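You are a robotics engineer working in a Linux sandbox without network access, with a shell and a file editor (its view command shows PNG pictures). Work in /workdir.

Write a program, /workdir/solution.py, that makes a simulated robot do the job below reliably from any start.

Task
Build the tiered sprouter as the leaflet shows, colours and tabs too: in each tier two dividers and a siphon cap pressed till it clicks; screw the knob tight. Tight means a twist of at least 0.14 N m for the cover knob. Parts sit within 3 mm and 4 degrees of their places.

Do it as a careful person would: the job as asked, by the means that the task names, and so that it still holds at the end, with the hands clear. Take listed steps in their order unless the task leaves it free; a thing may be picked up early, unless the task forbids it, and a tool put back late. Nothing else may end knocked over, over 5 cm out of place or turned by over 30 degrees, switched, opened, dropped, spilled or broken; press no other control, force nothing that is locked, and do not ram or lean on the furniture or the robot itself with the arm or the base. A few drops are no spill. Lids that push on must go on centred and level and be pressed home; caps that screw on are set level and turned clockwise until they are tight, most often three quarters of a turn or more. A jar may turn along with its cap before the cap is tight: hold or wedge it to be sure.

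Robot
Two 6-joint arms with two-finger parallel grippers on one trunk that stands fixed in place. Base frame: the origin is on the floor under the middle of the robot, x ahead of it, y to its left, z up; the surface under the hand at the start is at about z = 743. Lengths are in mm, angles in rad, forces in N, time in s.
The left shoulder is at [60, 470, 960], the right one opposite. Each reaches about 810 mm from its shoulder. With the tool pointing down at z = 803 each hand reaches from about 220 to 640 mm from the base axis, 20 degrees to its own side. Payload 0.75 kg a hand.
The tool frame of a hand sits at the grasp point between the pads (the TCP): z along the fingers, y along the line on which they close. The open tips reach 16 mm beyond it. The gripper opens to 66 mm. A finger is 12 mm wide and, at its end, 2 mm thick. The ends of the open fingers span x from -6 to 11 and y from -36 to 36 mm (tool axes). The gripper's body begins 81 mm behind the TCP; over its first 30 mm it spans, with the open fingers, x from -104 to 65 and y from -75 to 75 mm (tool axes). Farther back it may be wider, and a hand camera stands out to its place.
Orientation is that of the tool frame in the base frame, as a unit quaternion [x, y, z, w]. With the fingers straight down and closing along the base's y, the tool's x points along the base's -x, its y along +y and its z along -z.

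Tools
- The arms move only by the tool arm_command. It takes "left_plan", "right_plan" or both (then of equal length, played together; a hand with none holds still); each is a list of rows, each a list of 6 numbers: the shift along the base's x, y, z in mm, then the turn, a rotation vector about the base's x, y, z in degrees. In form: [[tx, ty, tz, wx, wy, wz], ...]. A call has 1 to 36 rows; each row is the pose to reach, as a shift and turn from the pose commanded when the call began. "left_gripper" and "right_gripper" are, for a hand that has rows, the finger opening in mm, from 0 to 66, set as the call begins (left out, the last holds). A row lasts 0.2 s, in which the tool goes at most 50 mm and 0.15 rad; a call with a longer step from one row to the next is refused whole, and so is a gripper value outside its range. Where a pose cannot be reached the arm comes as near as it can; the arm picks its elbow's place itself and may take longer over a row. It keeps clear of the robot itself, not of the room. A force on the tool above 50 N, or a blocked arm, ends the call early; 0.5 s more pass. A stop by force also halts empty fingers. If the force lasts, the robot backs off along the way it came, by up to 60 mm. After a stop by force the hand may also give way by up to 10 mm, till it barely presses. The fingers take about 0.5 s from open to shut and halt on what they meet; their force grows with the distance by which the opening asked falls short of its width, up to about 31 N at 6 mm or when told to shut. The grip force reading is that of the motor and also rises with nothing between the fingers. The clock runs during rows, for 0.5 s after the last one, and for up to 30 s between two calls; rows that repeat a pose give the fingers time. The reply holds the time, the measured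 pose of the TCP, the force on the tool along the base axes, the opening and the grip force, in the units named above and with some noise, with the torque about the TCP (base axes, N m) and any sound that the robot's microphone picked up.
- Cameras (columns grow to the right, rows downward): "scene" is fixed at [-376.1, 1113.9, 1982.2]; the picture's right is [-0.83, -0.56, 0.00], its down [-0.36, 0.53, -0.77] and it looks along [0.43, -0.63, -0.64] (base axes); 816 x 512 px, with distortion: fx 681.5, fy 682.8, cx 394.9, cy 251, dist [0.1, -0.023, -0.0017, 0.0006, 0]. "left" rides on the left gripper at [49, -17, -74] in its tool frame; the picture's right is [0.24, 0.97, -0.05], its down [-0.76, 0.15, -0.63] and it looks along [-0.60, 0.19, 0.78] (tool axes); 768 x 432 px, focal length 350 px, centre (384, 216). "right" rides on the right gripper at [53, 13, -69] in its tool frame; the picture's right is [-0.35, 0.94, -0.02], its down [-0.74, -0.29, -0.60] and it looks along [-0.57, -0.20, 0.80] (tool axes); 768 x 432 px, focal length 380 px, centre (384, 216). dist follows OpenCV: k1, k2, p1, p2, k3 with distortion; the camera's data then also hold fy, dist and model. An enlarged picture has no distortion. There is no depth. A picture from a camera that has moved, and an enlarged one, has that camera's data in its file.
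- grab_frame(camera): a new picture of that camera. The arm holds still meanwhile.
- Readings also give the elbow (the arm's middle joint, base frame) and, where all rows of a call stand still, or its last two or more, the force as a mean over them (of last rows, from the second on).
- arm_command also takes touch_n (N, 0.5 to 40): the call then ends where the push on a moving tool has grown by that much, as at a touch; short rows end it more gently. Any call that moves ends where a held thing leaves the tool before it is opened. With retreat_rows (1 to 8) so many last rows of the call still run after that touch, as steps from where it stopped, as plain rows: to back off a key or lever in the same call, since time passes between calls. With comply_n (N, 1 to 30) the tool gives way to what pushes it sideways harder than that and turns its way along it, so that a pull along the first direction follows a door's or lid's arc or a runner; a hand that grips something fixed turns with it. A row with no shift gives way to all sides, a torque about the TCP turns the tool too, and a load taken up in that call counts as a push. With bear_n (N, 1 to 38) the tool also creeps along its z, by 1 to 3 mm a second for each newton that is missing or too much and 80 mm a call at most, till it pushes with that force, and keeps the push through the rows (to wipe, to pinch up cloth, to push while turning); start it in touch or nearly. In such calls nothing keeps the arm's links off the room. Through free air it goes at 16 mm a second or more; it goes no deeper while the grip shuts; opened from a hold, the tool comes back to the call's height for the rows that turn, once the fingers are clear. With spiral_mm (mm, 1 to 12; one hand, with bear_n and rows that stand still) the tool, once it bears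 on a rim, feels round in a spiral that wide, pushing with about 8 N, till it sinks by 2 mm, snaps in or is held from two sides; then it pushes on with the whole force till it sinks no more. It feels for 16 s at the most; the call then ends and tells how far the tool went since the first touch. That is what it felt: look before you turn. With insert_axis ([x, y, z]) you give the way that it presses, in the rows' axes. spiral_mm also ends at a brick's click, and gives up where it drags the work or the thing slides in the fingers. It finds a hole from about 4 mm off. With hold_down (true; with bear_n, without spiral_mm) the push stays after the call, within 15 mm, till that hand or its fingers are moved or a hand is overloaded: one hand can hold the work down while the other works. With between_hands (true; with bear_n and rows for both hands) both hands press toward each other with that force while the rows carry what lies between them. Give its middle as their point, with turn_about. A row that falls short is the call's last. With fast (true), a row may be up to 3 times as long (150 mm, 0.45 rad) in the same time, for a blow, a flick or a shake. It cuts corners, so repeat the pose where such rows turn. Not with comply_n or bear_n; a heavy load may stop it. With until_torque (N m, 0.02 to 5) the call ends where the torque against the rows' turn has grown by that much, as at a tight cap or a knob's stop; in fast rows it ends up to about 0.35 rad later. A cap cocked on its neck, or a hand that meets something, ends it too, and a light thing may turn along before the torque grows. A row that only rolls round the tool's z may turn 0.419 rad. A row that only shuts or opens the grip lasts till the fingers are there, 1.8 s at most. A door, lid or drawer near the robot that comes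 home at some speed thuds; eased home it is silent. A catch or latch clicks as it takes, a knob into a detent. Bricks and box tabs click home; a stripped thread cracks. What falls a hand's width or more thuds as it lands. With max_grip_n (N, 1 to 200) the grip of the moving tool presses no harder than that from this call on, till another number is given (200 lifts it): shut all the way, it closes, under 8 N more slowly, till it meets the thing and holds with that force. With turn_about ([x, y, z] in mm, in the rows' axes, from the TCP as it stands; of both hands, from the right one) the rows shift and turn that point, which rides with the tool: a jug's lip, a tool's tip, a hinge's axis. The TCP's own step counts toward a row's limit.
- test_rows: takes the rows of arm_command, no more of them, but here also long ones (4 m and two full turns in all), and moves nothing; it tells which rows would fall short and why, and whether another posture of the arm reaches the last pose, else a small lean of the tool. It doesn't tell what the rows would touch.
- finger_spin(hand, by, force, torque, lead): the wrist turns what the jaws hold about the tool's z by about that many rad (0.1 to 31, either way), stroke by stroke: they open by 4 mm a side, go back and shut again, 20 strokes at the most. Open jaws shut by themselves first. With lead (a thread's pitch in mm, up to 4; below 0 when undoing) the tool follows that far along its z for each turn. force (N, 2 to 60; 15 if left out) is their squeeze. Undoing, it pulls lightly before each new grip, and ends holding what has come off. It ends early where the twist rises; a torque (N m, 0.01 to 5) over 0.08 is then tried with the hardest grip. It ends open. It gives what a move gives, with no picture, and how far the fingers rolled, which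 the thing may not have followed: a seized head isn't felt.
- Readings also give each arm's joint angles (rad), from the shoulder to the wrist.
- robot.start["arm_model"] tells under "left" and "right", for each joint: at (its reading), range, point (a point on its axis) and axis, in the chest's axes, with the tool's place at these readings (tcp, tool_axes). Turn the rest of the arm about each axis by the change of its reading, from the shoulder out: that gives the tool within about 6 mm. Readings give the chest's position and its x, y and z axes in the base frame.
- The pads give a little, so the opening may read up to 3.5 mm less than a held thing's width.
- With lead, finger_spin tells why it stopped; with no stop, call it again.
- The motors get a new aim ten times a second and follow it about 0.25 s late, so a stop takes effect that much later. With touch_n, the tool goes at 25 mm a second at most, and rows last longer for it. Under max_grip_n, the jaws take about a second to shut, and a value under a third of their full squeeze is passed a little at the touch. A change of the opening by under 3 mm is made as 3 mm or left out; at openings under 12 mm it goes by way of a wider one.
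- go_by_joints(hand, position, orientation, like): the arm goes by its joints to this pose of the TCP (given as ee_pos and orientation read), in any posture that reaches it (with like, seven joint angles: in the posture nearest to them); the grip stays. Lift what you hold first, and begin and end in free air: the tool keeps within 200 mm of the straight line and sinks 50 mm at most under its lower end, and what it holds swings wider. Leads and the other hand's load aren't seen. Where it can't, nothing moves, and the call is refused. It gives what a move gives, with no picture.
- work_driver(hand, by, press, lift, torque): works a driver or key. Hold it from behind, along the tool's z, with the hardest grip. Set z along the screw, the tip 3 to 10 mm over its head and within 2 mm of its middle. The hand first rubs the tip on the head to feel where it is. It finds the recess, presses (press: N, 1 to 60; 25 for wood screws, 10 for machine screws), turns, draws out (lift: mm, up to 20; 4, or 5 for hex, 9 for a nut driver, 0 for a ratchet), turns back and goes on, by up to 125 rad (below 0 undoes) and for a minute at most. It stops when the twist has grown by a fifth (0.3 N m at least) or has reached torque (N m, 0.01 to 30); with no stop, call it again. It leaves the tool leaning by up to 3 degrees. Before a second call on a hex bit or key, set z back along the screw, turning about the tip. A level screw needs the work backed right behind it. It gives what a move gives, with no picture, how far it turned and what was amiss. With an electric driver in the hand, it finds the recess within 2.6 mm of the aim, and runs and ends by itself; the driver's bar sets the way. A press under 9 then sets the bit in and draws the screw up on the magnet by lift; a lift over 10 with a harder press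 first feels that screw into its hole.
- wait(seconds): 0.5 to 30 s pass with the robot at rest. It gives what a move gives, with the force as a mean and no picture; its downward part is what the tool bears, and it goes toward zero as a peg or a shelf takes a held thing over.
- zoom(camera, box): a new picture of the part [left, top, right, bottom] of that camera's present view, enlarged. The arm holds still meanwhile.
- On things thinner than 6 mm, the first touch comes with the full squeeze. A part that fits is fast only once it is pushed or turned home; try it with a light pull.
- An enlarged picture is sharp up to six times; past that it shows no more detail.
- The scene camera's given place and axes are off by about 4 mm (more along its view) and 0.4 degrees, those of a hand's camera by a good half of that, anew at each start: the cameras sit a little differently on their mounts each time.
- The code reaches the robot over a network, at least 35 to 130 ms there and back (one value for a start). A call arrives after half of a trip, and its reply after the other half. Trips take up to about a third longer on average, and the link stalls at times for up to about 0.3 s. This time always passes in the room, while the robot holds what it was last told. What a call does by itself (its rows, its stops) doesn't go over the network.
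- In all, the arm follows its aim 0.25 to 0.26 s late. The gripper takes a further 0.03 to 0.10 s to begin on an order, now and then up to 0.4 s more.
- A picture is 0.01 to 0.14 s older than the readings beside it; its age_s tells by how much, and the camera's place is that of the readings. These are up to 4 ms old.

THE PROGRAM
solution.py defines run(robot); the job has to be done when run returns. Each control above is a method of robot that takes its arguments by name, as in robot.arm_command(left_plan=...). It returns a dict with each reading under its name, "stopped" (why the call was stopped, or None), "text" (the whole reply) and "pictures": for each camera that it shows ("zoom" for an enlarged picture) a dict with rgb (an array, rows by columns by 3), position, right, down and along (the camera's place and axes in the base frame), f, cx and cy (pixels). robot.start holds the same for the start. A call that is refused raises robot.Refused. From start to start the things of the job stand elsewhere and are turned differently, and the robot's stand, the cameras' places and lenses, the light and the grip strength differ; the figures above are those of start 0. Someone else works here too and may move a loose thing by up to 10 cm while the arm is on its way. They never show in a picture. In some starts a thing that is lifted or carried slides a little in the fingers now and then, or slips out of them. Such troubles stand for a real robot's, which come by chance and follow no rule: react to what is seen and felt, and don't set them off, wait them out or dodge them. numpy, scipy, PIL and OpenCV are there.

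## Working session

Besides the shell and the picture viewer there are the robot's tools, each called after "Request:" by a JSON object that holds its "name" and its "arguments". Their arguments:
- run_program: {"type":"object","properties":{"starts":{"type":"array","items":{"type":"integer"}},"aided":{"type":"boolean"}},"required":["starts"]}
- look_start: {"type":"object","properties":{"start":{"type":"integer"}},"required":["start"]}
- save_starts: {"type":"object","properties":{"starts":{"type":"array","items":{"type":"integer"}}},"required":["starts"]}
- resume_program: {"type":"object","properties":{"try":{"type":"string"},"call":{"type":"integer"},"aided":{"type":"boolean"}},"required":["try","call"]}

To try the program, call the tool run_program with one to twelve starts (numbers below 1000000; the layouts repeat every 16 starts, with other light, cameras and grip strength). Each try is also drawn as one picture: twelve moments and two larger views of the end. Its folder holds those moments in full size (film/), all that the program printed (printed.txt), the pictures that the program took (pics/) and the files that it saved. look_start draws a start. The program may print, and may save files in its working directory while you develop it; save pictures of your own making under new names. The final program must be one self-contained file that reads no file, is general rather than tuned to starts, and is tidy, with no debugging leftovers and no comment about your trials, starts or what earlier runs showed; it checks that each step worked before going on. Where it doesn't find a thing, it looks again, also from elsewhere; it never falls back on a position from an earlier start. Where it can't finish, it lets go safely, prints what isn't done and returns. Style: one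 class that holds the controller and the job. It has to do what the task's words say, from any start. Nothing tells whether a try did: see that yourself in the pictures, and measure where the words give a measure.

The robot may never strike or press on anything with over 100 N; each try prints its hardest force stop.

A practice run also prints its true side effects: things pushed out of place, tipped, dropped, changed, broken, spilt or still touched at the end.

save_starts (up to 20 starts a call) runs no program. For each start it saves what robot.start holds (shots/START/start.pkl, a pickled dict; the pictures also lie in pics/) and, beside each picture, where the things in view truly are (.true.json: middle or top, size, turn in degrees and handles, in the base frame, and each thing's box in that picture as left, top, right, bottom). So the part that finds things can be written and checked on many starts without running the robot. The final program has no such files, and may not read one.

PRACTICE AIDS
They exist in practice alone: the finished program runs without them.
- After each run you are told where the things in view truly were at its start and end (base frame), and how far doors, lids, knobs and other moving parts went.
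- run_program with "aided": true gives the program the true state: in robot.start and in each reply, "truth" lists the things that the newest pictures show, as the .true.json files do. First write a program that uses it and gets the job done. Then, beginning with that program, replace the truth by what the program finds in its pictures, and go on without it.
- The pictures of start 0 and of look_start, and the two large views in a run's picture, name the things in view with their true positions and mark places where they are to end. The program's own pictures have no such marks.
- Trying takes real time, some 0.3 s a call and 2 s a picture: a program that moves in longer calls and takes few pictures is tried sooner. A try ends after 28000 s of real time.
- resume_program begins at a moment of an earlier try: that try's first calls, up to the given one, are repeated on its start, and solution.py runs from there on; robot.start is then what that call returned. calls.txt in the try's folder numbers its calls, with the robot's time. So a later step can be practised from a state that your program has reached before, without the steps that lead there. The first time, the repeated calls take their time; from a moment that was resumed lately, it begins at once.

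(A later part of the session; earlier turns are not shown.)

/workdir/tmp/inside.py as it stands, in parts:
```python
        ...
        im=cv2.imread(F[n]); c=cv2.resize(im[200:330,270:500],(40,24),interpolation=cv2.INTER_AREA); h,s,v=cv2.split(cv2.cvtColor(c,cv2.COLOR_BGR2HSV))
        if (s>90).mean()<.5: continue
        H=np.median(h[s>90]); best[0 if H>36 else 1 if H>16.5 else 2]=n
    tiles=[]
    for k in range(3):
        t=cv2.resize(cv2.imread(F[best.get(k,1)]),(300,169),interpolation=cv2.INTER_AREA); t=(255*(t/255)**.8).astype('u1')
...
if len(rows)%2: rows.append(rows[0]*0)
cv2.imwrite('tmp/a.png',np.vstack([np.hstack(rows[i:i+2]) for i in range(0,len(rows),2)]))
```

View /workdir/tmp/a.png

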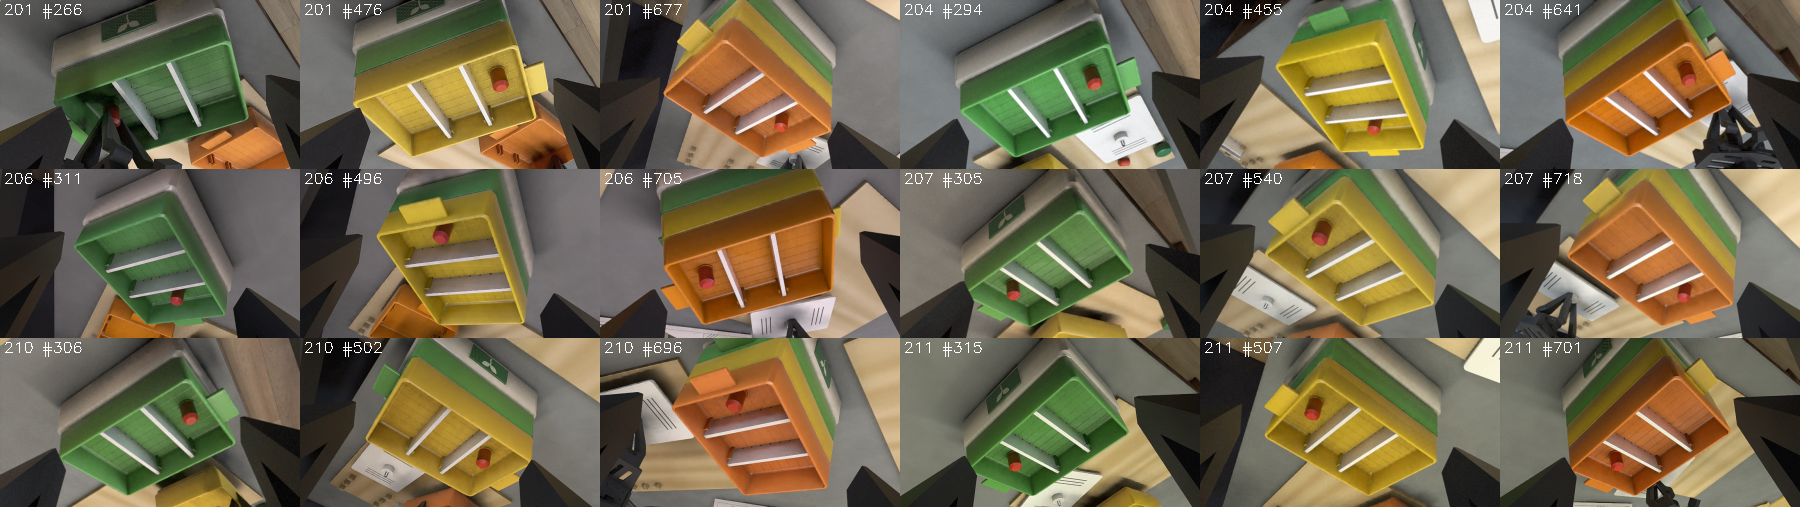

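Request:
{"name": "run_program", "arguments": {"starts": [40004,51205,73606,88807,120001,234562,345603,456008,567209,678410,789611,901212]}}

```text
start 40004: the program ran to its end; ended at 1281 s after 867 calls; force stops 0; side effects: none; picture: runs/065_start40004/film.png
truly, at the start (base frame, mm): sprouter base middle [423.0, -43.0, 761.0], turned 167.0 degrees; green tier middle [517.0, -303.0, 769.0], turned 79.0 degrees; bed divider middle [348.0, -400.0, 760.0], turned 88.0 degrees; bed divider middle [303.0, -442.0, 760.0], turned 75.0 degrees; yellow tier middle [359.0, -287.0, 769.0], turned 79.0 degrees; bed divider middle [290.0, -494.0, 760.0], turned 78.0 degrees; bed divider middle [479.0, -420.0, 760.0], turned -111.0 degrees; orange tier middle [410.0, 179.0, 768.0], turned 99.0 degrees; bed divider middle [477.0, -483.0, 760.0], turned -96.0 degrees; bed divider middle [442.0, -526.0, 760.0], turned 74.0 degrees; sprouter cover middle [559.0, 150.0, 764.0], turned 86.0 degrees; siphon cap middle [553.0, 273.0, 756.0], turned -114.0 degrees; siphon cap middle [582.0, 337.0, 756.0], turned -115.0 degrees; siphon cap middle [347.0, 399.0, 748.0], turned 175.0 degrees; cover knob middle [418.0, 383.0, 749.0], turned 8.0 degrees; divider board middle [412.0, -362.0, 749.0], turned -105.0 degrees
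truly, at the end (base frame, mm): sprouter base middle [338.0, -18.0, 761.0], turned 165.0 degrees; green tier middle [328.0, -16.0, 798.0], turned 165.0 degrees; yellow tier middle [346.0, -21.0, 834.0], turned -16.0 degrees; orange tier middle [327.0, -15.0, 869.0], turned 164.0 degrees; sprouter cover middle [336.0, -17.0, 900.0], turned -16.0 degrees; cover knob middle [336.0, -17.0, 916.0], turned 52.0 degrees; divider board middle [412.0, -362.0, 749.0], turned -105.0 degrees; siphon board middle [493.0, 210.0, 743.0], turned -95.0 degrees
The sprouter is built and its knob is tight.

start 51205: the program ran to its end; ended at 1367 s after 907 calls; force stops 0; side effects: none; picture: runs/065_start51205/film.png
truly, at the start (base frame, mm): sprouter base middle [417.0, 42.0, 763.0], turned -160.0 degrees; green tier middle [525.0, -186.0, 770.0], turned 85.0 degrees; bed divider middle [358.0, -306.0, 762.0], turned 86.0 degrees; bed divider middle [383.0, -342.0, 762.0], turned 83.0 degrees; yellow tier middle [405.0, 244.0, 771.0], turned -103.0 degrees; bed divider middle [339.0, -386.0, 762.0], turned -116.0 degrees; bed divider middle [521.0, -325.0, 762.0], turned 86.0 degrees; orange tier middle [386.0, -204.0, 770.0], turned -100.0 degrees; bed divider middle [516.0, -382.0, 762.0], turned -117.0 degrees; bed divider middle [483.0, -427.0, 762.0], turned 83.0 degrees; sprouter cover middle [546.0, 252.0, 766.0], turned 72.0 degrees; siphon cap middle [656.0, 403.0, 750.0], turned 12.0 degrees; siphon cap middle [657.0, 447.0, 750.0], turned -161.0 degrees; siphon cap middle [388.0, 375.0, 758.0], turned -83.0 degrees; cover knob middle [363.0, 449.0, 760.0], turned 88.0 degrees; siphon board middle [473.0, 308.0, 746.0], turned -91.0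 degrees
truly, at the end (base frame, mm): sprouter base middle [371.0, 46.0, 763.0], turned 165.0 degrees; green tier middle [363.0, 47.0, 799.0], turned 164.0 degrees; yellow tier middle [381.0, 41.0, 834.0], turned -16.0 degrees; orange tier middle [363.0, 46.0, 869.0], turned 164.0 degrees; sprouter cover middle [372.0, 44.0, 900.0], turned -16.0 degrees; cover knob middle [372.0, 44.0, 915.0], turned 6.0 degrees; siphon board middle [473.0, 308.0, 746.0], turned -91.0 degrees; divider board middle [449.0, -266.0, 751.0], turned -100.0 degrees
The sprouter is built and its knob is tight.

start 73606: the program ran to its end; ended at 1315 s after 847 calls; force stops 0; side effects: none; picture: runs/065_start73606/film.png
truly, at the start (base frame, mm): sprouter base middle [445.0, -31.0, 763.0], turned -75.0 degrees; green tier middle [582.0, -211.0, 771.0], turned 104.0 degrees; bed divider middle [427.0, -395.0, 762.0], turned 116.0 degrees; bed divider middle [447.0, -422.0, 762.0], turned 99.0 degrees; yellow tier middle [333.0, 130.0, 770.0], turned -67.0 degrees; bed divider middle [438.0, -465.0, 762.0], turned -60.0 degrees; bed divider middle [606.0, -341.0, 762.0], turned -67.0 degrees; orange tier middle [466.0, 209.0, 770.0], turned 114.0 degrees; bed divider middle [601.0, -399.0, 762.0], turned 99.0 degrees; bed divider middle [623.0, -426.0, 762.0], turned 100.0 degrees; sprouter cover middle [433.0, -246.0, 766.0], turned 90.0 degrees; siphon cap middle [464.0, 350.0, 757.0], turned -88.0 degrees; siphon cap middle [459.0, 415.0, 757.0], turned -12.0 degrees; siphon cap middle [301.0, 397.0, 749.0], turned -22.0 degrees; cover knob middle [330.0, 362.0, 759.0], turned -147.0 degrees; divider board middle [508.0, -304.0, 751.0], turned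 -81.0 degrees
truly, at the end (base frame, mm): sprouter base middle [345.0, -40.0, 763.0], turned -165.0 degrees; green tier middle [336.0, -43.0, 801.0], turned -165.0 degrees; yellow tier middle [354.0, -38.0, 838.0], turned 14.0 degrees; orange tier middle [336.0, -42.0, 874.0], turned -167.0 degrees; sprouter cover middle [345.0, -40.0, 906.0], turned -167.0 degrees; cover knob middle [345.0, -40.0, 922.0], turned -106.0 degrees; siphon board middle [384.0, 234.0, 745.0], turned -73.0 degrees; divider board middle [508.0, -304.0, 751.0], turned -81.0 degrees
The sprouter is built and its knob is tight.

start 88807: the program ran to its end; ended at 1262 s after 890 calls; force stops 0; side effects: none; picture: runs/065_start88807/film.png
truly, at the start (base frame, mm): sprouter base middle [520.0, -28.0, 764.0], turned 52.0 degrees; green tier middle [540.0, -303.0, 771.0], turned -90.0 degrees; bed divider middle [365.0, -421.0, 763.0], turned 101.0 degrees; bed divider middle [371.0, -464.0, 763.0], turned 97.0 degrees; yellow tier middle [377.0, -291.0, 771.0], turned 82.0 degrees; bed divider middle [371.0, -499.0, 763.0], turned 97.0 degrees; bed divider middle [529.0, -409.0, 763.0], turned 93.0 degrees; orange tier middle [626.0, 177.0, 772.0], turned 93.0 degrees; bed divider middle [544.0, -455.0, 763.0], turned 86.0 degrees; bed divider middle [524.0, -500.0, 763.0], turned -73.0 degrees; sprouter cover middle [476.0, 174.0, 767.0], turned -80.0 degrees; siphon cap middle [718.0, 301.0, 751.0], turned 46.0 degrees; siphon cap middle [611.0, 362.0, 760.0], turned -66.0 degrees; siphon cap middle [447.0, 307.0, 760.0], turned -99.0 degrees; cover knob middle [400.0, 420.0, 753.0], turned 76.0 degrees; divider board middle [462.0, -359.0, 753.0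], turned -94.0 degrees
truly, at the end (base frame, mm): sprouter base middle [391.0, -44.0, 764.0], turned 92.0 degrees; green tier middle [390.0, -34.0, 800.0], turned 91.0 degrees; yellow tier middle [390.0, -52.0, 834.0], turned -89.0 degrees; orange tier middle [390.0, -33.0, 868.0], turned 91.0 degrees; sprouter cover middle [390.0, -43.0, 898.0], turned -89.0 degrees; cover knob middle [390.0, -43.0, 913.0], turned 145.0 degrees; divider board middle [462.0, -359.0, 753.0], turned -94.0 degrees; siphon board middle [541.0, 239.0, 747.0], turned -90.0 degrees
The sprouter is built and its knob is tight.

start 120001: the program ran to its end; ended at 1348 s after 902 calls; force stops 0; side effects: none; picture: runs/065_start120001/film.png
truly, at the start (base frame, mm): sprouter base middle [415.0, -53.0, 753.0], turned 83.0 degrees; green tier middle [520.0, -262.0, 761.0], turned -85.0 degrees; bed divider middle [350.0, -413.0, 752.0], turned 71.0 degrees; bed divider middle [343.0, -463.0, 752.0], turned -95.0 degrees; yellow tier middle [370.0, -260.0, 761.0], turned 99.0 degrees; bed divider middle [350.0, -488.0, 752.0], turned 90.0 degrees; bed divider middle [493.0, -406.0, 752.0], turned 81.0 degrees; orange tier middle [365.0, 166.0, 760.0], turned 81.0 degrees; bed divider middle [526.0, -433.0, 752.0], turned 87.0 degrees; bed divider middle [523.0, -475.0, 752.0], turned 93.0 degrees; sprouter cover middle [507.0, 146.0, 755.0], turned -89.0 degrees; siphon cap middle [591.0, 253.0, 747.0], turned -144.0 degrees; siphon cap middle [563.0, 370.0, 739.0], turned -150.0 degrees; siphon cap middle [304.0, 371.0, 739.0], turned 166.0 degrees; cover knob middle [420.0, 372.0, 749.0], turned -33.0 degrees; divider board middle [428.0, -344.0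, 741.0], turned -90.0 degrees
truly, at the end (base frame, mm): sprouter base middle [331.0, -19.0, 753.0], turned 164.0 degrees; green tier middle [322.0, -17.0, 791.0], turned 164.0 degrees; yellow tier middle [340.0, -23.0, 827.0], turned -17.0 degrees; orange tier middle [321.0, -17.0, 864.0], turned 163.0 degrees; sprouter cover middle [330.0, -20.0, 896.0], turned 162.0 degrees; cover knob middle [330.0, -20.0, 912.0], turned 25.0 degrees; divider board middle [428.0, -344.0, 741.0], turned -90.0 degrees; siphon board middle [459.0, 208.0, 735.0], turned -99.0 degrees
The sprouter is built and its knob is tight.

start 234562: the program ran to its end; ended at 1357 s after 898 calls; force stops 0; side effects: none; picture: runs/065_start234562/film.png
truly, at the start (base frame, mm): sprouter base middle [470.0, -48.0, 771.0], turned -127.0 degrees; green tier middle [545.0, 202.0, 778.0], turned 89.0 degrees; bed divider middle [338.0, -382.0, 770.0], turned 85.0 degrees; bed divider middle [329.0, -436.0, 770.0], turned 83.0 degrees; yellow tier middle [389.0, 207.0, 778.0], turned 88.0 degrees; bed divider middle [333.0, -472.0, 770.0], turned -117.0 degrees; bed divider middle [466.0, -419.0, 770.0], turned 93.0 degrees; orange tier middle [491.0, -285.0, 779.0], turned 73.0 degrees; bed divider middle [479.0, -454.0, 770.0], turned 83.0 degrees; bed divider middle [464.0, -505.0, 770.0], turned 85.0 degrees; sprouter cover middle [336.0, -271.0, 774.0], turned 85.0 degrees; siphon cap middle [604.0, 308.0, 765.0], turned -30.0 degrees; siphon cap middle [591.0, 350.0, 765.0], turned -24.0 degrees; siphon cap middle [450.0, 423.0, 757.0], turned -73.0 degrees; cover knob middle [335.0, 407.0, 759.0], turned -142.0 degrees; siphon board middle [474.0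, 223.0, 753.0], turned -86.0 degrees
truly, at the end (base frame, mm): sprouter base middle [337.0, -23.0, 771.0], turned 179.0 degrees; green tier middle [328.0, -23.0, 808.0], turned 179.0 degrees; yellow tier middle [347.0, -24.0, 844.0], turned -2.0 degrees; orange tier middle [328.0, -23.0, 880.0], turned 177.0 degrees; sprouter cover middle [337.0, -24.0, 911.0], turned 177.0 degrees; cover knob middle [337.0, -24.0, 927.0], turned 14.0 degrees; divider board middle [417.0, -341.0, 759.0], turned -97.0 degrees; siphon board middle [475.0, 223.0, 753.0], turned -86.0 degrees
The sprouter is built and its knob is tight.

start 345603: the program ran to its end; ended at 1462 s after 967 calls; force stops 0; side effects: none; picture: runs/065_start345603/film.png
truly, at the start (base frame, mm): sprouter base middle [433.0, 11.0, 758.0], turned 65.0 degrees; green tier middle [473.0, -195.0, 765.0], turned 91.0 degrees; bed divider middle [503.0, -381.0, 757.0], turned 82.0 degrees; bed divider middle [509.0, -413.0, 757.0], turned 79.0 degrees; yellow tier middle [446.0, 348.0, 765.0], turned 10.0 degrees; bed divider middle [488.0, -461.0, 757.0], turned 85.0 degrees; bed divider middle [642.0, -361.0, 757.0], turned 94.0 degrees; orange tier middle [607.0, -191.0, 765.0], turned 85.0 degrees; bed divider middle [664.0, -382.0, 757.0], turned 95.0 degrees; bed divider middle [640.0, -453.0, 757.0], turned 88.0 degrees; sprouter cover middle [474.0, 196.0, 760.0], turned -162.0 degrees; siphon cap middle [563.0, 383.0, 744.0], turned 105.0 degrees; siphon cap middle [414.0, 446.0, 744.0], turned 61.0 degrees; siphon cap middle [318.0, 141.0, 752.0], turned 172.0 degrees; cover knob middle [248.0, 396.0, 750.0], turned 90.0 degrees; siphon board middle [395.0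, 263.0, 740.0], turned 11.0 degrees
truly, at the end (base frame, mm): sprouter base middle [346.0, 18.0, 758.0], turned 8.0 degrees; green tier middle [355.0, 20.0, 794.0], turned 8.0 degrees; yellow tier middle [337.0, 18.0, 830.0], turned -173.0 degrees; orange tier middle [355.0, 20.0, 866.0], turned 6.0 degrees; sprouter cover middle [346.0, 19.0, 897.0], turned -174.0 degrees; cover knob middle [346.0, 19.0, 912.0], turned 99.0 degrees; siphon board middle [398.0, 262.0, 740.0], turned 11.0 degrees; divider board middle [561.0, -298.0, 746.0], turned -86.0 degrees
The sprouter is built and its knob is tight.

start 456008: the program ran to its end; ended at 1502 s after 998 calls; force stops 0; side effects: none; picture: runs/065_start456008/film.png
truly, at the start (base frame, mm): sprouter base middle [509.0, 31.0, 763.0], turned 21.0 degrees; green tier middle [526.0, 322.0, 770.0], turned 98.0 degrees; bed divider middle [373.0, -322.0, 762.0], turned 94.0 degrees; bed divider middle [376.0, -358.0, 762.0], turned 109.0 degrees; yellow tier middle [516.0, -154.0, 771.0], turned 97.0 degrees; bed divider middle [366.0, -392.0, 762.0], turned 99.0 degrees; bed divider middle [495.0, -319.0, 762.0], turned -74.0 degrees; orange tier middle [362.0, -185.0, 771.0], turned 92.0 degrees; bed divider middle [510.0, -356.0, 762.0], turned 116.0 degrees; bed divider middle [513.0, -380.0, 762.0], turned 121.0 degrees; sprouter cover middle [393.0, 288.0, 765.0], turned 99.0 degrees; siphon cap middle [606.0, 294.0, 758.0], turned -28.0 degrees; siphon cap middle [616.0, 489.0, 750.0], turned -48.0 degrees; siphon cap middle [313.0, 307.0, 758.0], turned 77.0 degrees; cover knob middle [314.0, 396.0, 759.0], turned 161.0 degrees; divider board middle [442.0, -249.0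, 751.0], turned -86.0 degrees
truly, at the end (base frame, mm): sprouter base middle [375.0, 52.0, 763.0], turned -30.0 degrees; green tier middle [383.0, 48.0, 800.0], turned -30.0 degrees; yellow tier middle [367.0, 58.0, 835.0], turned 149.0 degrees; orange tier middle [383.0, 48.0, 870.0], turned -31.0 degrees; sprouter cover middle [375.0, 54.0, 901.0], turned 148.0 degrees; cover knob middle [375.0, 54.0, 916.0], turned 75.0 degrees; siphon board middle [446.0, 348.0, 745.0], turned -83.0 degrees; divider board middle [443.0, -248.0, 751.0], turned -86.0 degrees
The sprouter is built and its knob is tight.

start 567209: the program ran to its end; ended at 1391 s after 915 calls; force stops 0; side effects: none; picture: runs/065_start567209/film.png
truly, at the start (base frame, mm): sprouter base middle [386.0, 9.0, 762.0], turned 64.0 degrees; green tier middle [491.0, 258.0, 769.0], turned 108.0 degrees; bed divider middle [411.0, -346.0, 761.0], turned 98.0 degrees; bed divider middle [430.0, -373.0, 761.0], turned 108.0 degrees; yellow tier middle [402.0, -201.0, 769.0], turned 101.0 degrees; bed divider middle [405.0, -419.0, 761.0], turned -58.0 degrees; bed divider middle [549.0, -302.0, 761.0], turned 88.0 degrees; orange tier middle [342.0, 240.0, 769.0], turned -81.0 degrees; bed divider middle [562.0, -347.0, 761.0], turned 92.0 degrees; bed divider middle [555.0, -387.0, 761.0], turned -92.0 degrees; sprouter cover middle [533.0, -167.0, 765.0], turned 97.0 degrees; siphon cap middle [587.0, 399.0, 749.0], turned -65.0 degrees; siphon cap middle [500.0, 407.0, 756.0], turned -51.0 degrees; siphon cap middle [290.0, 344.0, 756.0], turned -80.0 degrees; cover knob middle [310.0, 389.0, 758.0], turned -14.0 degrees; siphon board middle [423.0, 289.0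, 744.0], turned -85.0 degrees
truly, at the end (base frame, mm): sprouter base middle [350.0, 28.0, 762.0], turned -16.0 degrees; green tier middle [359.0, 26.0, 798.0], turned -17.0 degrees; yellow tier middle [342.0, 31.0, 833.0], turned 163.0 degrees; orange tier middle [360.0, 25.0, 869.0], turned -18.0 degrees; sprouter cover middle [351.0, 28.0, 899.0], turned 161.0 degrees; cover knob middle [351.0, 28.0, 915.0], turned 171.0 degrees; siphon board middle [423.0, 289.0, 744.0], turned -85.0 degrees; divider board middle [476.0, -269.0, 750.0], turned -82.0 degrees
The sprouter is built and its knob is tight.

start 678410: the program ran to its end; ended at 1369 s after 889 calls; force stops 0; side effects: none; picture: runs/065_start678410/film.png
truly, at the start (base frame, mm): sprouter base middle [360.0, -60.0, 763.0], turned -111.0 degrees; green tier middle [413.0, 170.0, 769.0], turned -99.0 degrees; bed divider middle [303.0, -415.0, 762.0], turned 84.0 degrees; bed divider middle [299.0, -451.0, 762.0], turned 84.0 degrees; yellow tier middle [549.0, 137.0, 769.0], turned -104.0 degrees; bed divider middle [299.0, -492.0, 762.0], turned 66.0 degrees; bed divider middle [472.0, -419.0, 762.0], turned 86.0 degrees; orange tier middle [454.0, -289.0, 770.0], turned -102.0 degrees; bed divider middle [467.0, -459.0, 762.0], turned 88.0 degrees; bed divider middle [433.0, -483.0, 762.0], turned 81.0 degrees; sprouter cover middle [316.0, -280.0, 765.0], turned 84.0 degrees; siphon cap middle [668.0, 230.0, 749.0], turned -24.0 degrees; siphon cap middle [590.0, 326.0, 757.0], turned -75.0 degrees; siphon cap middle [412.0, 349.0, 757.0], turned -152.0 degrees; cover knob middle [384.0, 337.0, 759.0], turned -55.0 degrees; divider board middle [384.0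, -355.0, 751.0], turned -96.0 degrees
truly, at the end (base frame, mm): sprouter base middle [345.0, -19.0, 763.0], turned -106.0 degrees; green tier middle [343.0, -27.0, 799.0], turned -106.0 degrees; yellow tier middle [348.0, -8.0, 834.0], turned 74.0 degrees; orange tier middle [342.0, -26.0, 869.0], turned -107.0 degrees; sprouter cover middle [345.0, -18.0, 900.0], turned -107.0 degrees; cover knob middle [345.0, -18.0, 915.0], turned -26.0 degrees; divider board middle [384.0, -353.0, 751.0], turned -96.0 degrees; siphon board middle [489.0, 208.0, 745.0], turned -100.0 degrees
The sprouter is built and its knob is tight.

start 789611: the program ran to its end; ended at 1311 s after 831 calls; force stops 0; side effects: none; picture: runs/065_start789611/film.png
truly, at the start (base frame, mm): sprouter base middle [401.0, 53.0, 765.0], turned 72.0 degrees; green tier middle [484.0, 267.0, 773.0], turned -90.0 degrees; bed divider middle [334.0, -354.0, 764.0], turned 78.0 degrees; bed divider middle [357.0, -405.0, 764.0], turned -110.0 degrees; yellow tier middle [501.0, -263.0, 772.0], turned -81.0 degrees; bed divider middle [357.0, -438.0, 764.0], turned 89.0 degrees; bed divider middle [497.0, -372.0, 764.0], turned 103.0 degrees; orange tier middle [373.0, -263.0, 772.0], turned -83.0 degrees; bed divider middle [475.0, -417.0, 764.0], turned 108.0 degrees; bed divider middle [516.0, -433.0, 764.0], turned 96.0 degrees; sprouter cover middle [345.0, 266.0, 768.0], turned 89.0 degrees; siphon cap middle [609.0, 308.0, 753.0], turned -32.0 degrees; siphon cap middle [485.0, 447.0, 761.0], turned -102.0 degrees; siphon cap middle [352.0, 424.0, 761.0], turned -85.0 degrees; cover knob middle [292.0, 391.0, 763.0], turned 69.0 degrees; divider board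 middle [428.0, -309.0, 754.0], turned -91.0 degrees
truly, at the end (base frame, mm): sprouter base middle [340.0, 36.0, 765.0], turned 150.0 degrees; green tier middle [332.0, 40.0, 799.0], turned 149.0 degrees; yellow tier middle [347.0, 31.0, 832.0], turned -31.0 degrees; orange tier middle [332.0, 40.0, 865.0], turned 148.0 degrees; sprouter cover middle [340.0, 35.0, 893.0], turned 147.0 degrees; cover knob middle [340.0, 35.0, 908.0], turned 114.0 degrees; siphon board middle [416.0, 328.0, 749.0], turned -90.0 degrees; divider board middle [428.0, -309.0, 754.0], turned -91.0 degrees
The sprouter is built and its knob is tight.

start 901212: the program ran to its end; ended at 1228 s after 845 calls; force stops 0; side effects: none; picture: runs/065_start901212/film.png
truly, at the start (base frame, mm): sprouter base middle [478.0, 6.0, 753.0], turned 100.0 degrees; green tier middle [414.0, -240.0, 760.0], turned 100.0 degrees; bed divider middle [428.0, -355.0, 752.0], turned 91.0 degrees; bed divider middle [439.0, -376.0, 752.0], turned 94.0 degrees; yellow tier middle [553.0, 231.0, 760.0], turned -99.0 degrees; bed divider middle [419.0, -423.0, 752.0], turned 111.0 degrees; bed divider middle [560.0, -330.0, 752.0], turned 53.0 degrees; orange tier middle [577.0, -219.0, 760.0], turned -87.0 degrees; bed divider middle [568.0, -387.0, 752.0], turned 91.0 degrees; bed divider middle [576.0, -421.0, 752.0], turned 105.0 degrees; sprouter cover middle [401.0, 249.0, 756.0], turned 83.0 degrees; siphon cap middle [611.0, 341.0, 749.0], turned -109.0 degrees; siphon cap middle [549.0, 397.0, 749.0], turned 47.0 degrees; siphon cap middle [442.0, 343.0, 749.0], turned 142.0 degrees; cover knob middle [371.0, 358.0, 750.0], turned -126.0 degrees; divider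 board middle [497.0, -291.0, 742.0], turned -89.0 degrees
truly, at the end (base frame, mm): sprouter base middle [400.0, 60.0, 753.0], turned 164.0 degrees; green tier middle [392.0, 62.0, 787.0], turned 164.0 degrees; yellow tier middle [408.0, 57.0, 820.0], turned -17.0 degrees; orange tier middle [391.0, 62.0, 853.0], turned 163.0 degrees; sprouter cover middle [400.0, 60.0, 881.0], turned -18.0 degrees; cover knob middle [400.0, 60.0, 896.0], turned 103.0 degrees; siphon board middle [486.0, 283.0, 737.0], turned -96.0 degrees; divider board middle [497.0, -291.0, 742.0], turned -89.0 degrees
The sprouter is built and its knob is tight.
```

```bash
cd /workdir; cmp solution.py tmp/final_a.py; python3 tmp/inside.py 065
```

```text
(no output)
```

View /workdir/tmp/a.png

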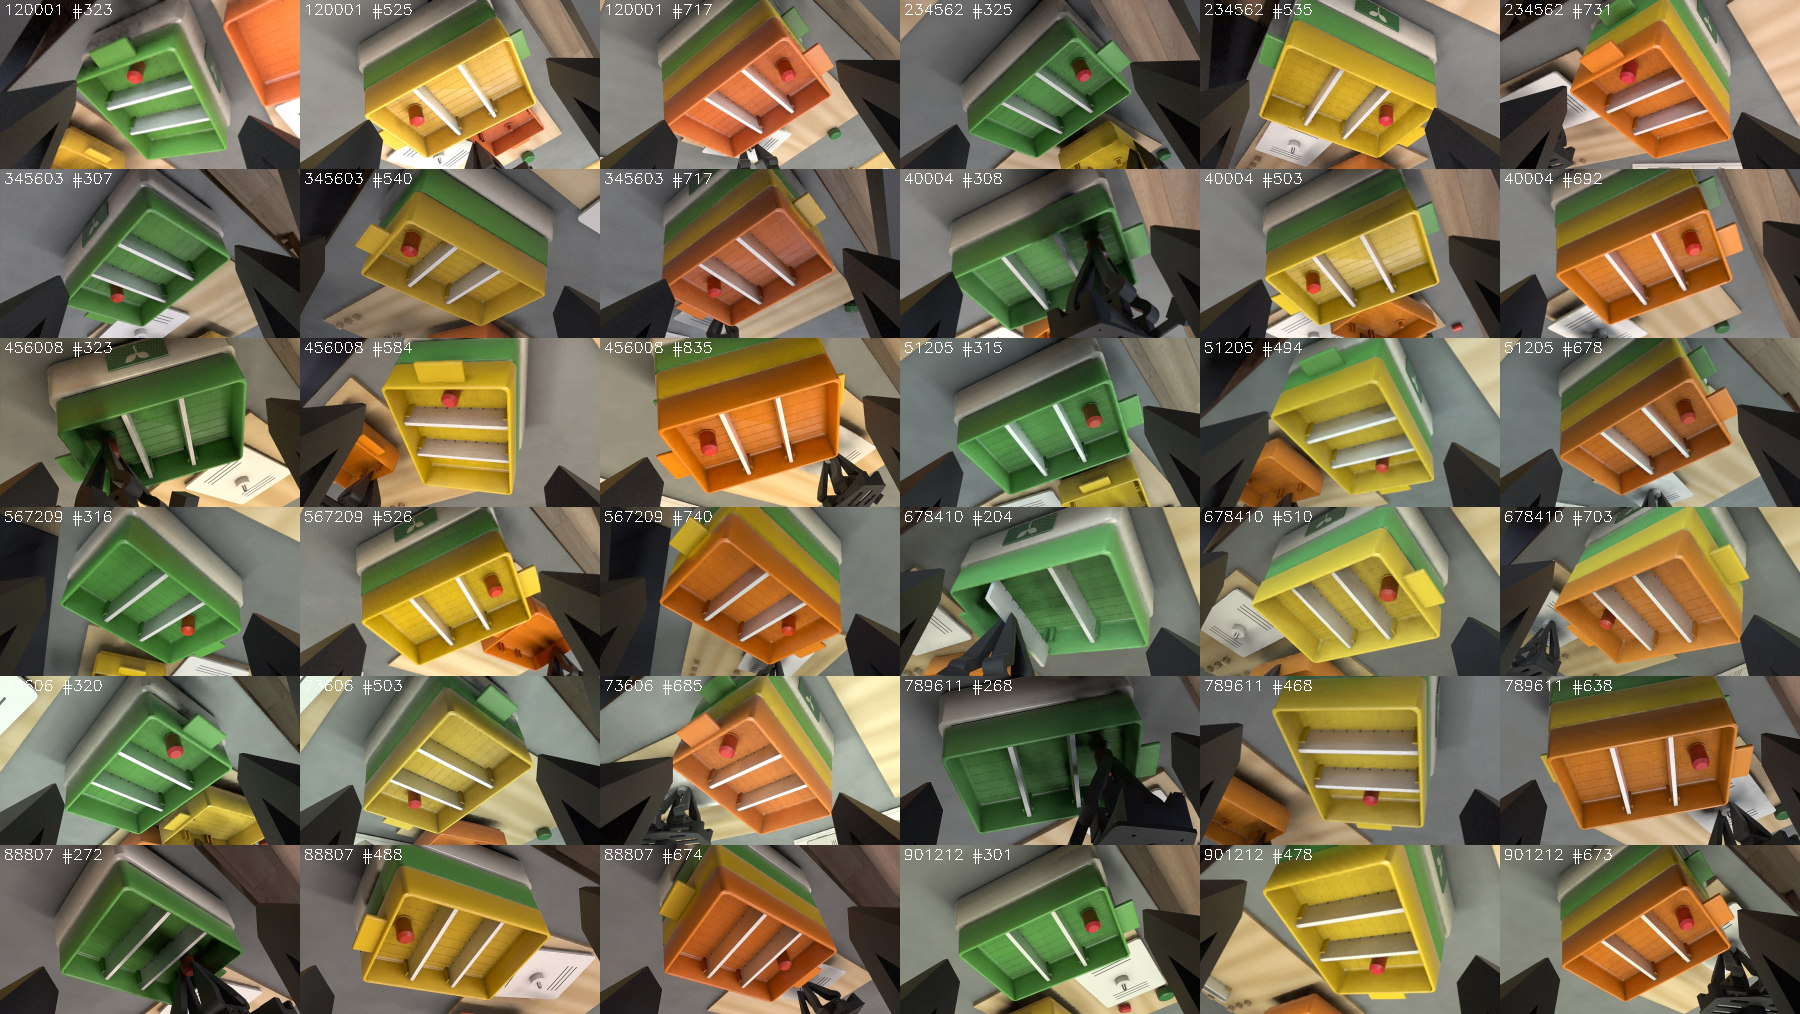

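```bash
cd /workdir; sed -e 's/if (s>90).mean()<.5: continue/if (s>60).mean()<.3: continue/; s/H=np.median(h\[s>90\])/H=np.median(h[s>60])/; s/for k in range(3):/for k in range(1):/; s/np.hstack(rows\[i:i+2\]) for i in range(0,len(rows),2)/np.hstack(rows)/; s/best\[0 if H>36 else/best[0 if 85>H>40 else/' tmp/inside.py > tmp/inside1.py; python3 tmp/inside1.py 064_start201 065_start40004 065_start456008 065_start678410 065_start789611 065_start88807; python3 - <<'E'
import glob,cv2,numpy as np
T=[]
for d in sorted(glob.glob('runs/06[45]_*')):
    im=cv2.imread(sorted(glob.glob(d+'/film/*.png'))[-1])[20:330,50:530]; t=cv2.resize(im,(300,194),interpolation=cv2.INTER_AREA); t=(255*(t/255)**.8).astype('u1')
    cv2.putText(t,d.split('start')[1],(3,188),0,.5,(255,255,255),1); T.append(t)
cv2.imwrite('tmp/a.png',np.vstack([cv2.imread('tmp/a.png')]+[np.hstack(T[i:i+6]) for i in range(0,24,6)]))
E
```

```text
(no output)
```

View /workdir/tmp/a.png

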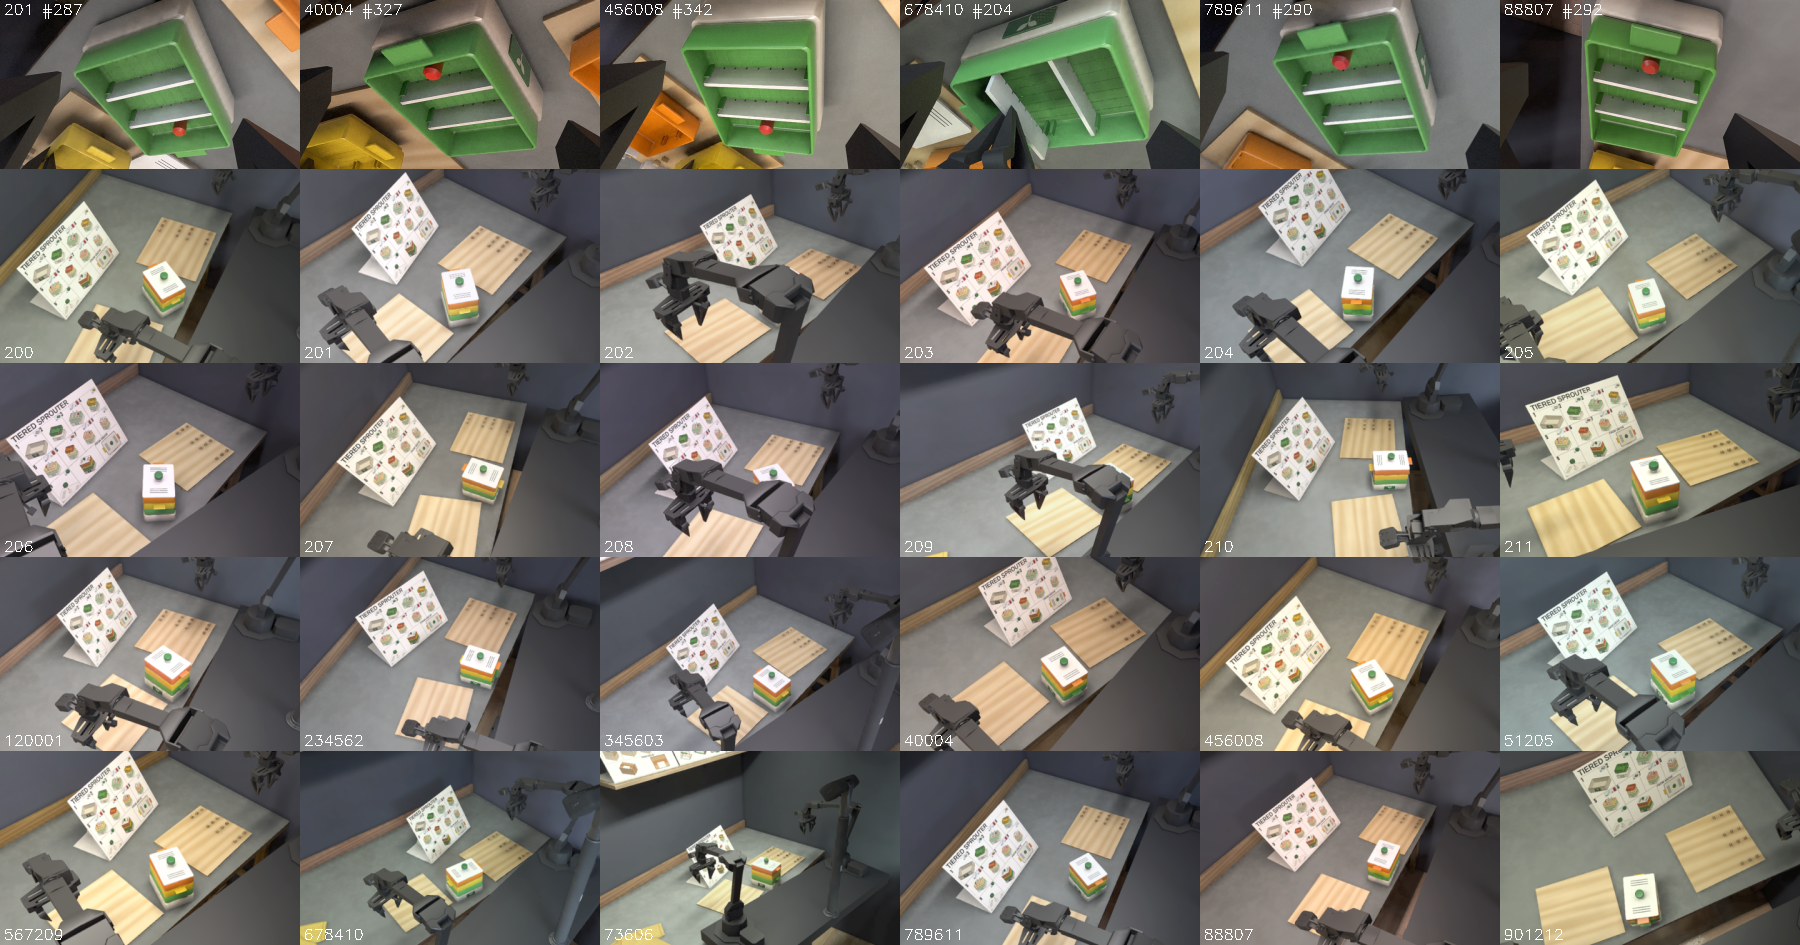

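```bash
cd /workdir; cat runs/06[45]_*/calls.txt | awk '{$1="";$2="";print}' | sort | uniq -c | sort -rn | head; for d in runs/06[45]_*; do echo -n "${d#*start}:$(grep -c go_by $d/calls.txt) "; done; echo; ls runs/065_start678410/pics | grep "^3[0-3].*png" | tr '\n' ' '; grep -l crack runs/*/log.txt; python3 -m pyflakes solution.py 2>&1 | head; awk 'length>130' solution.py | wc -l; grep -n "^class \|^def \|#" solution.py | cut -c1-110 | grep -v "def "
```

```text
  15111   s arm_command
   4462   s zoom
   1694   s grab_frame
     58   s go_by_joints
200:2 201:4 202:2 203:2 204:2 205:2 206:4 207:2 208:2 209:2 210:2 211:4 120001:2 234562:2 345603:2 40004:2 456008:2 51205:2 567209:6 678410:2 73606:2 789611:2 88807:2 901212:2 
301_left.png 305_left.png 312_zoom.png 314_zoom.png 315_left.png 318_zoom.png 319_left.png 330_zoom.png 331_left.png 337_zoom.png 338_left.png 
python3.13: No module named pyflakes
0
20:# ---------------------------------------------------------------- geometry
100:# ---------------------------------------------------------------- arms
184:# ---------------------------------------------------------------- the parts, at their nominal size
344:# ---------------------------------------------------------------- pictures
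497:class Builder:
521:    # ------------------------------------------------------------ what is known
630:    # ------------------------------------------------------------ seeing
925:    # ------------------------------------------------------------ moving
1226:    # ------------------------------------------------------------ finding the parts
1384:    # ------------------------------------------------------------ choosing grips and places
1512:    # ------------------------------------------------------------ handling
1945:    # ------------------------------------------------------------ the job
```

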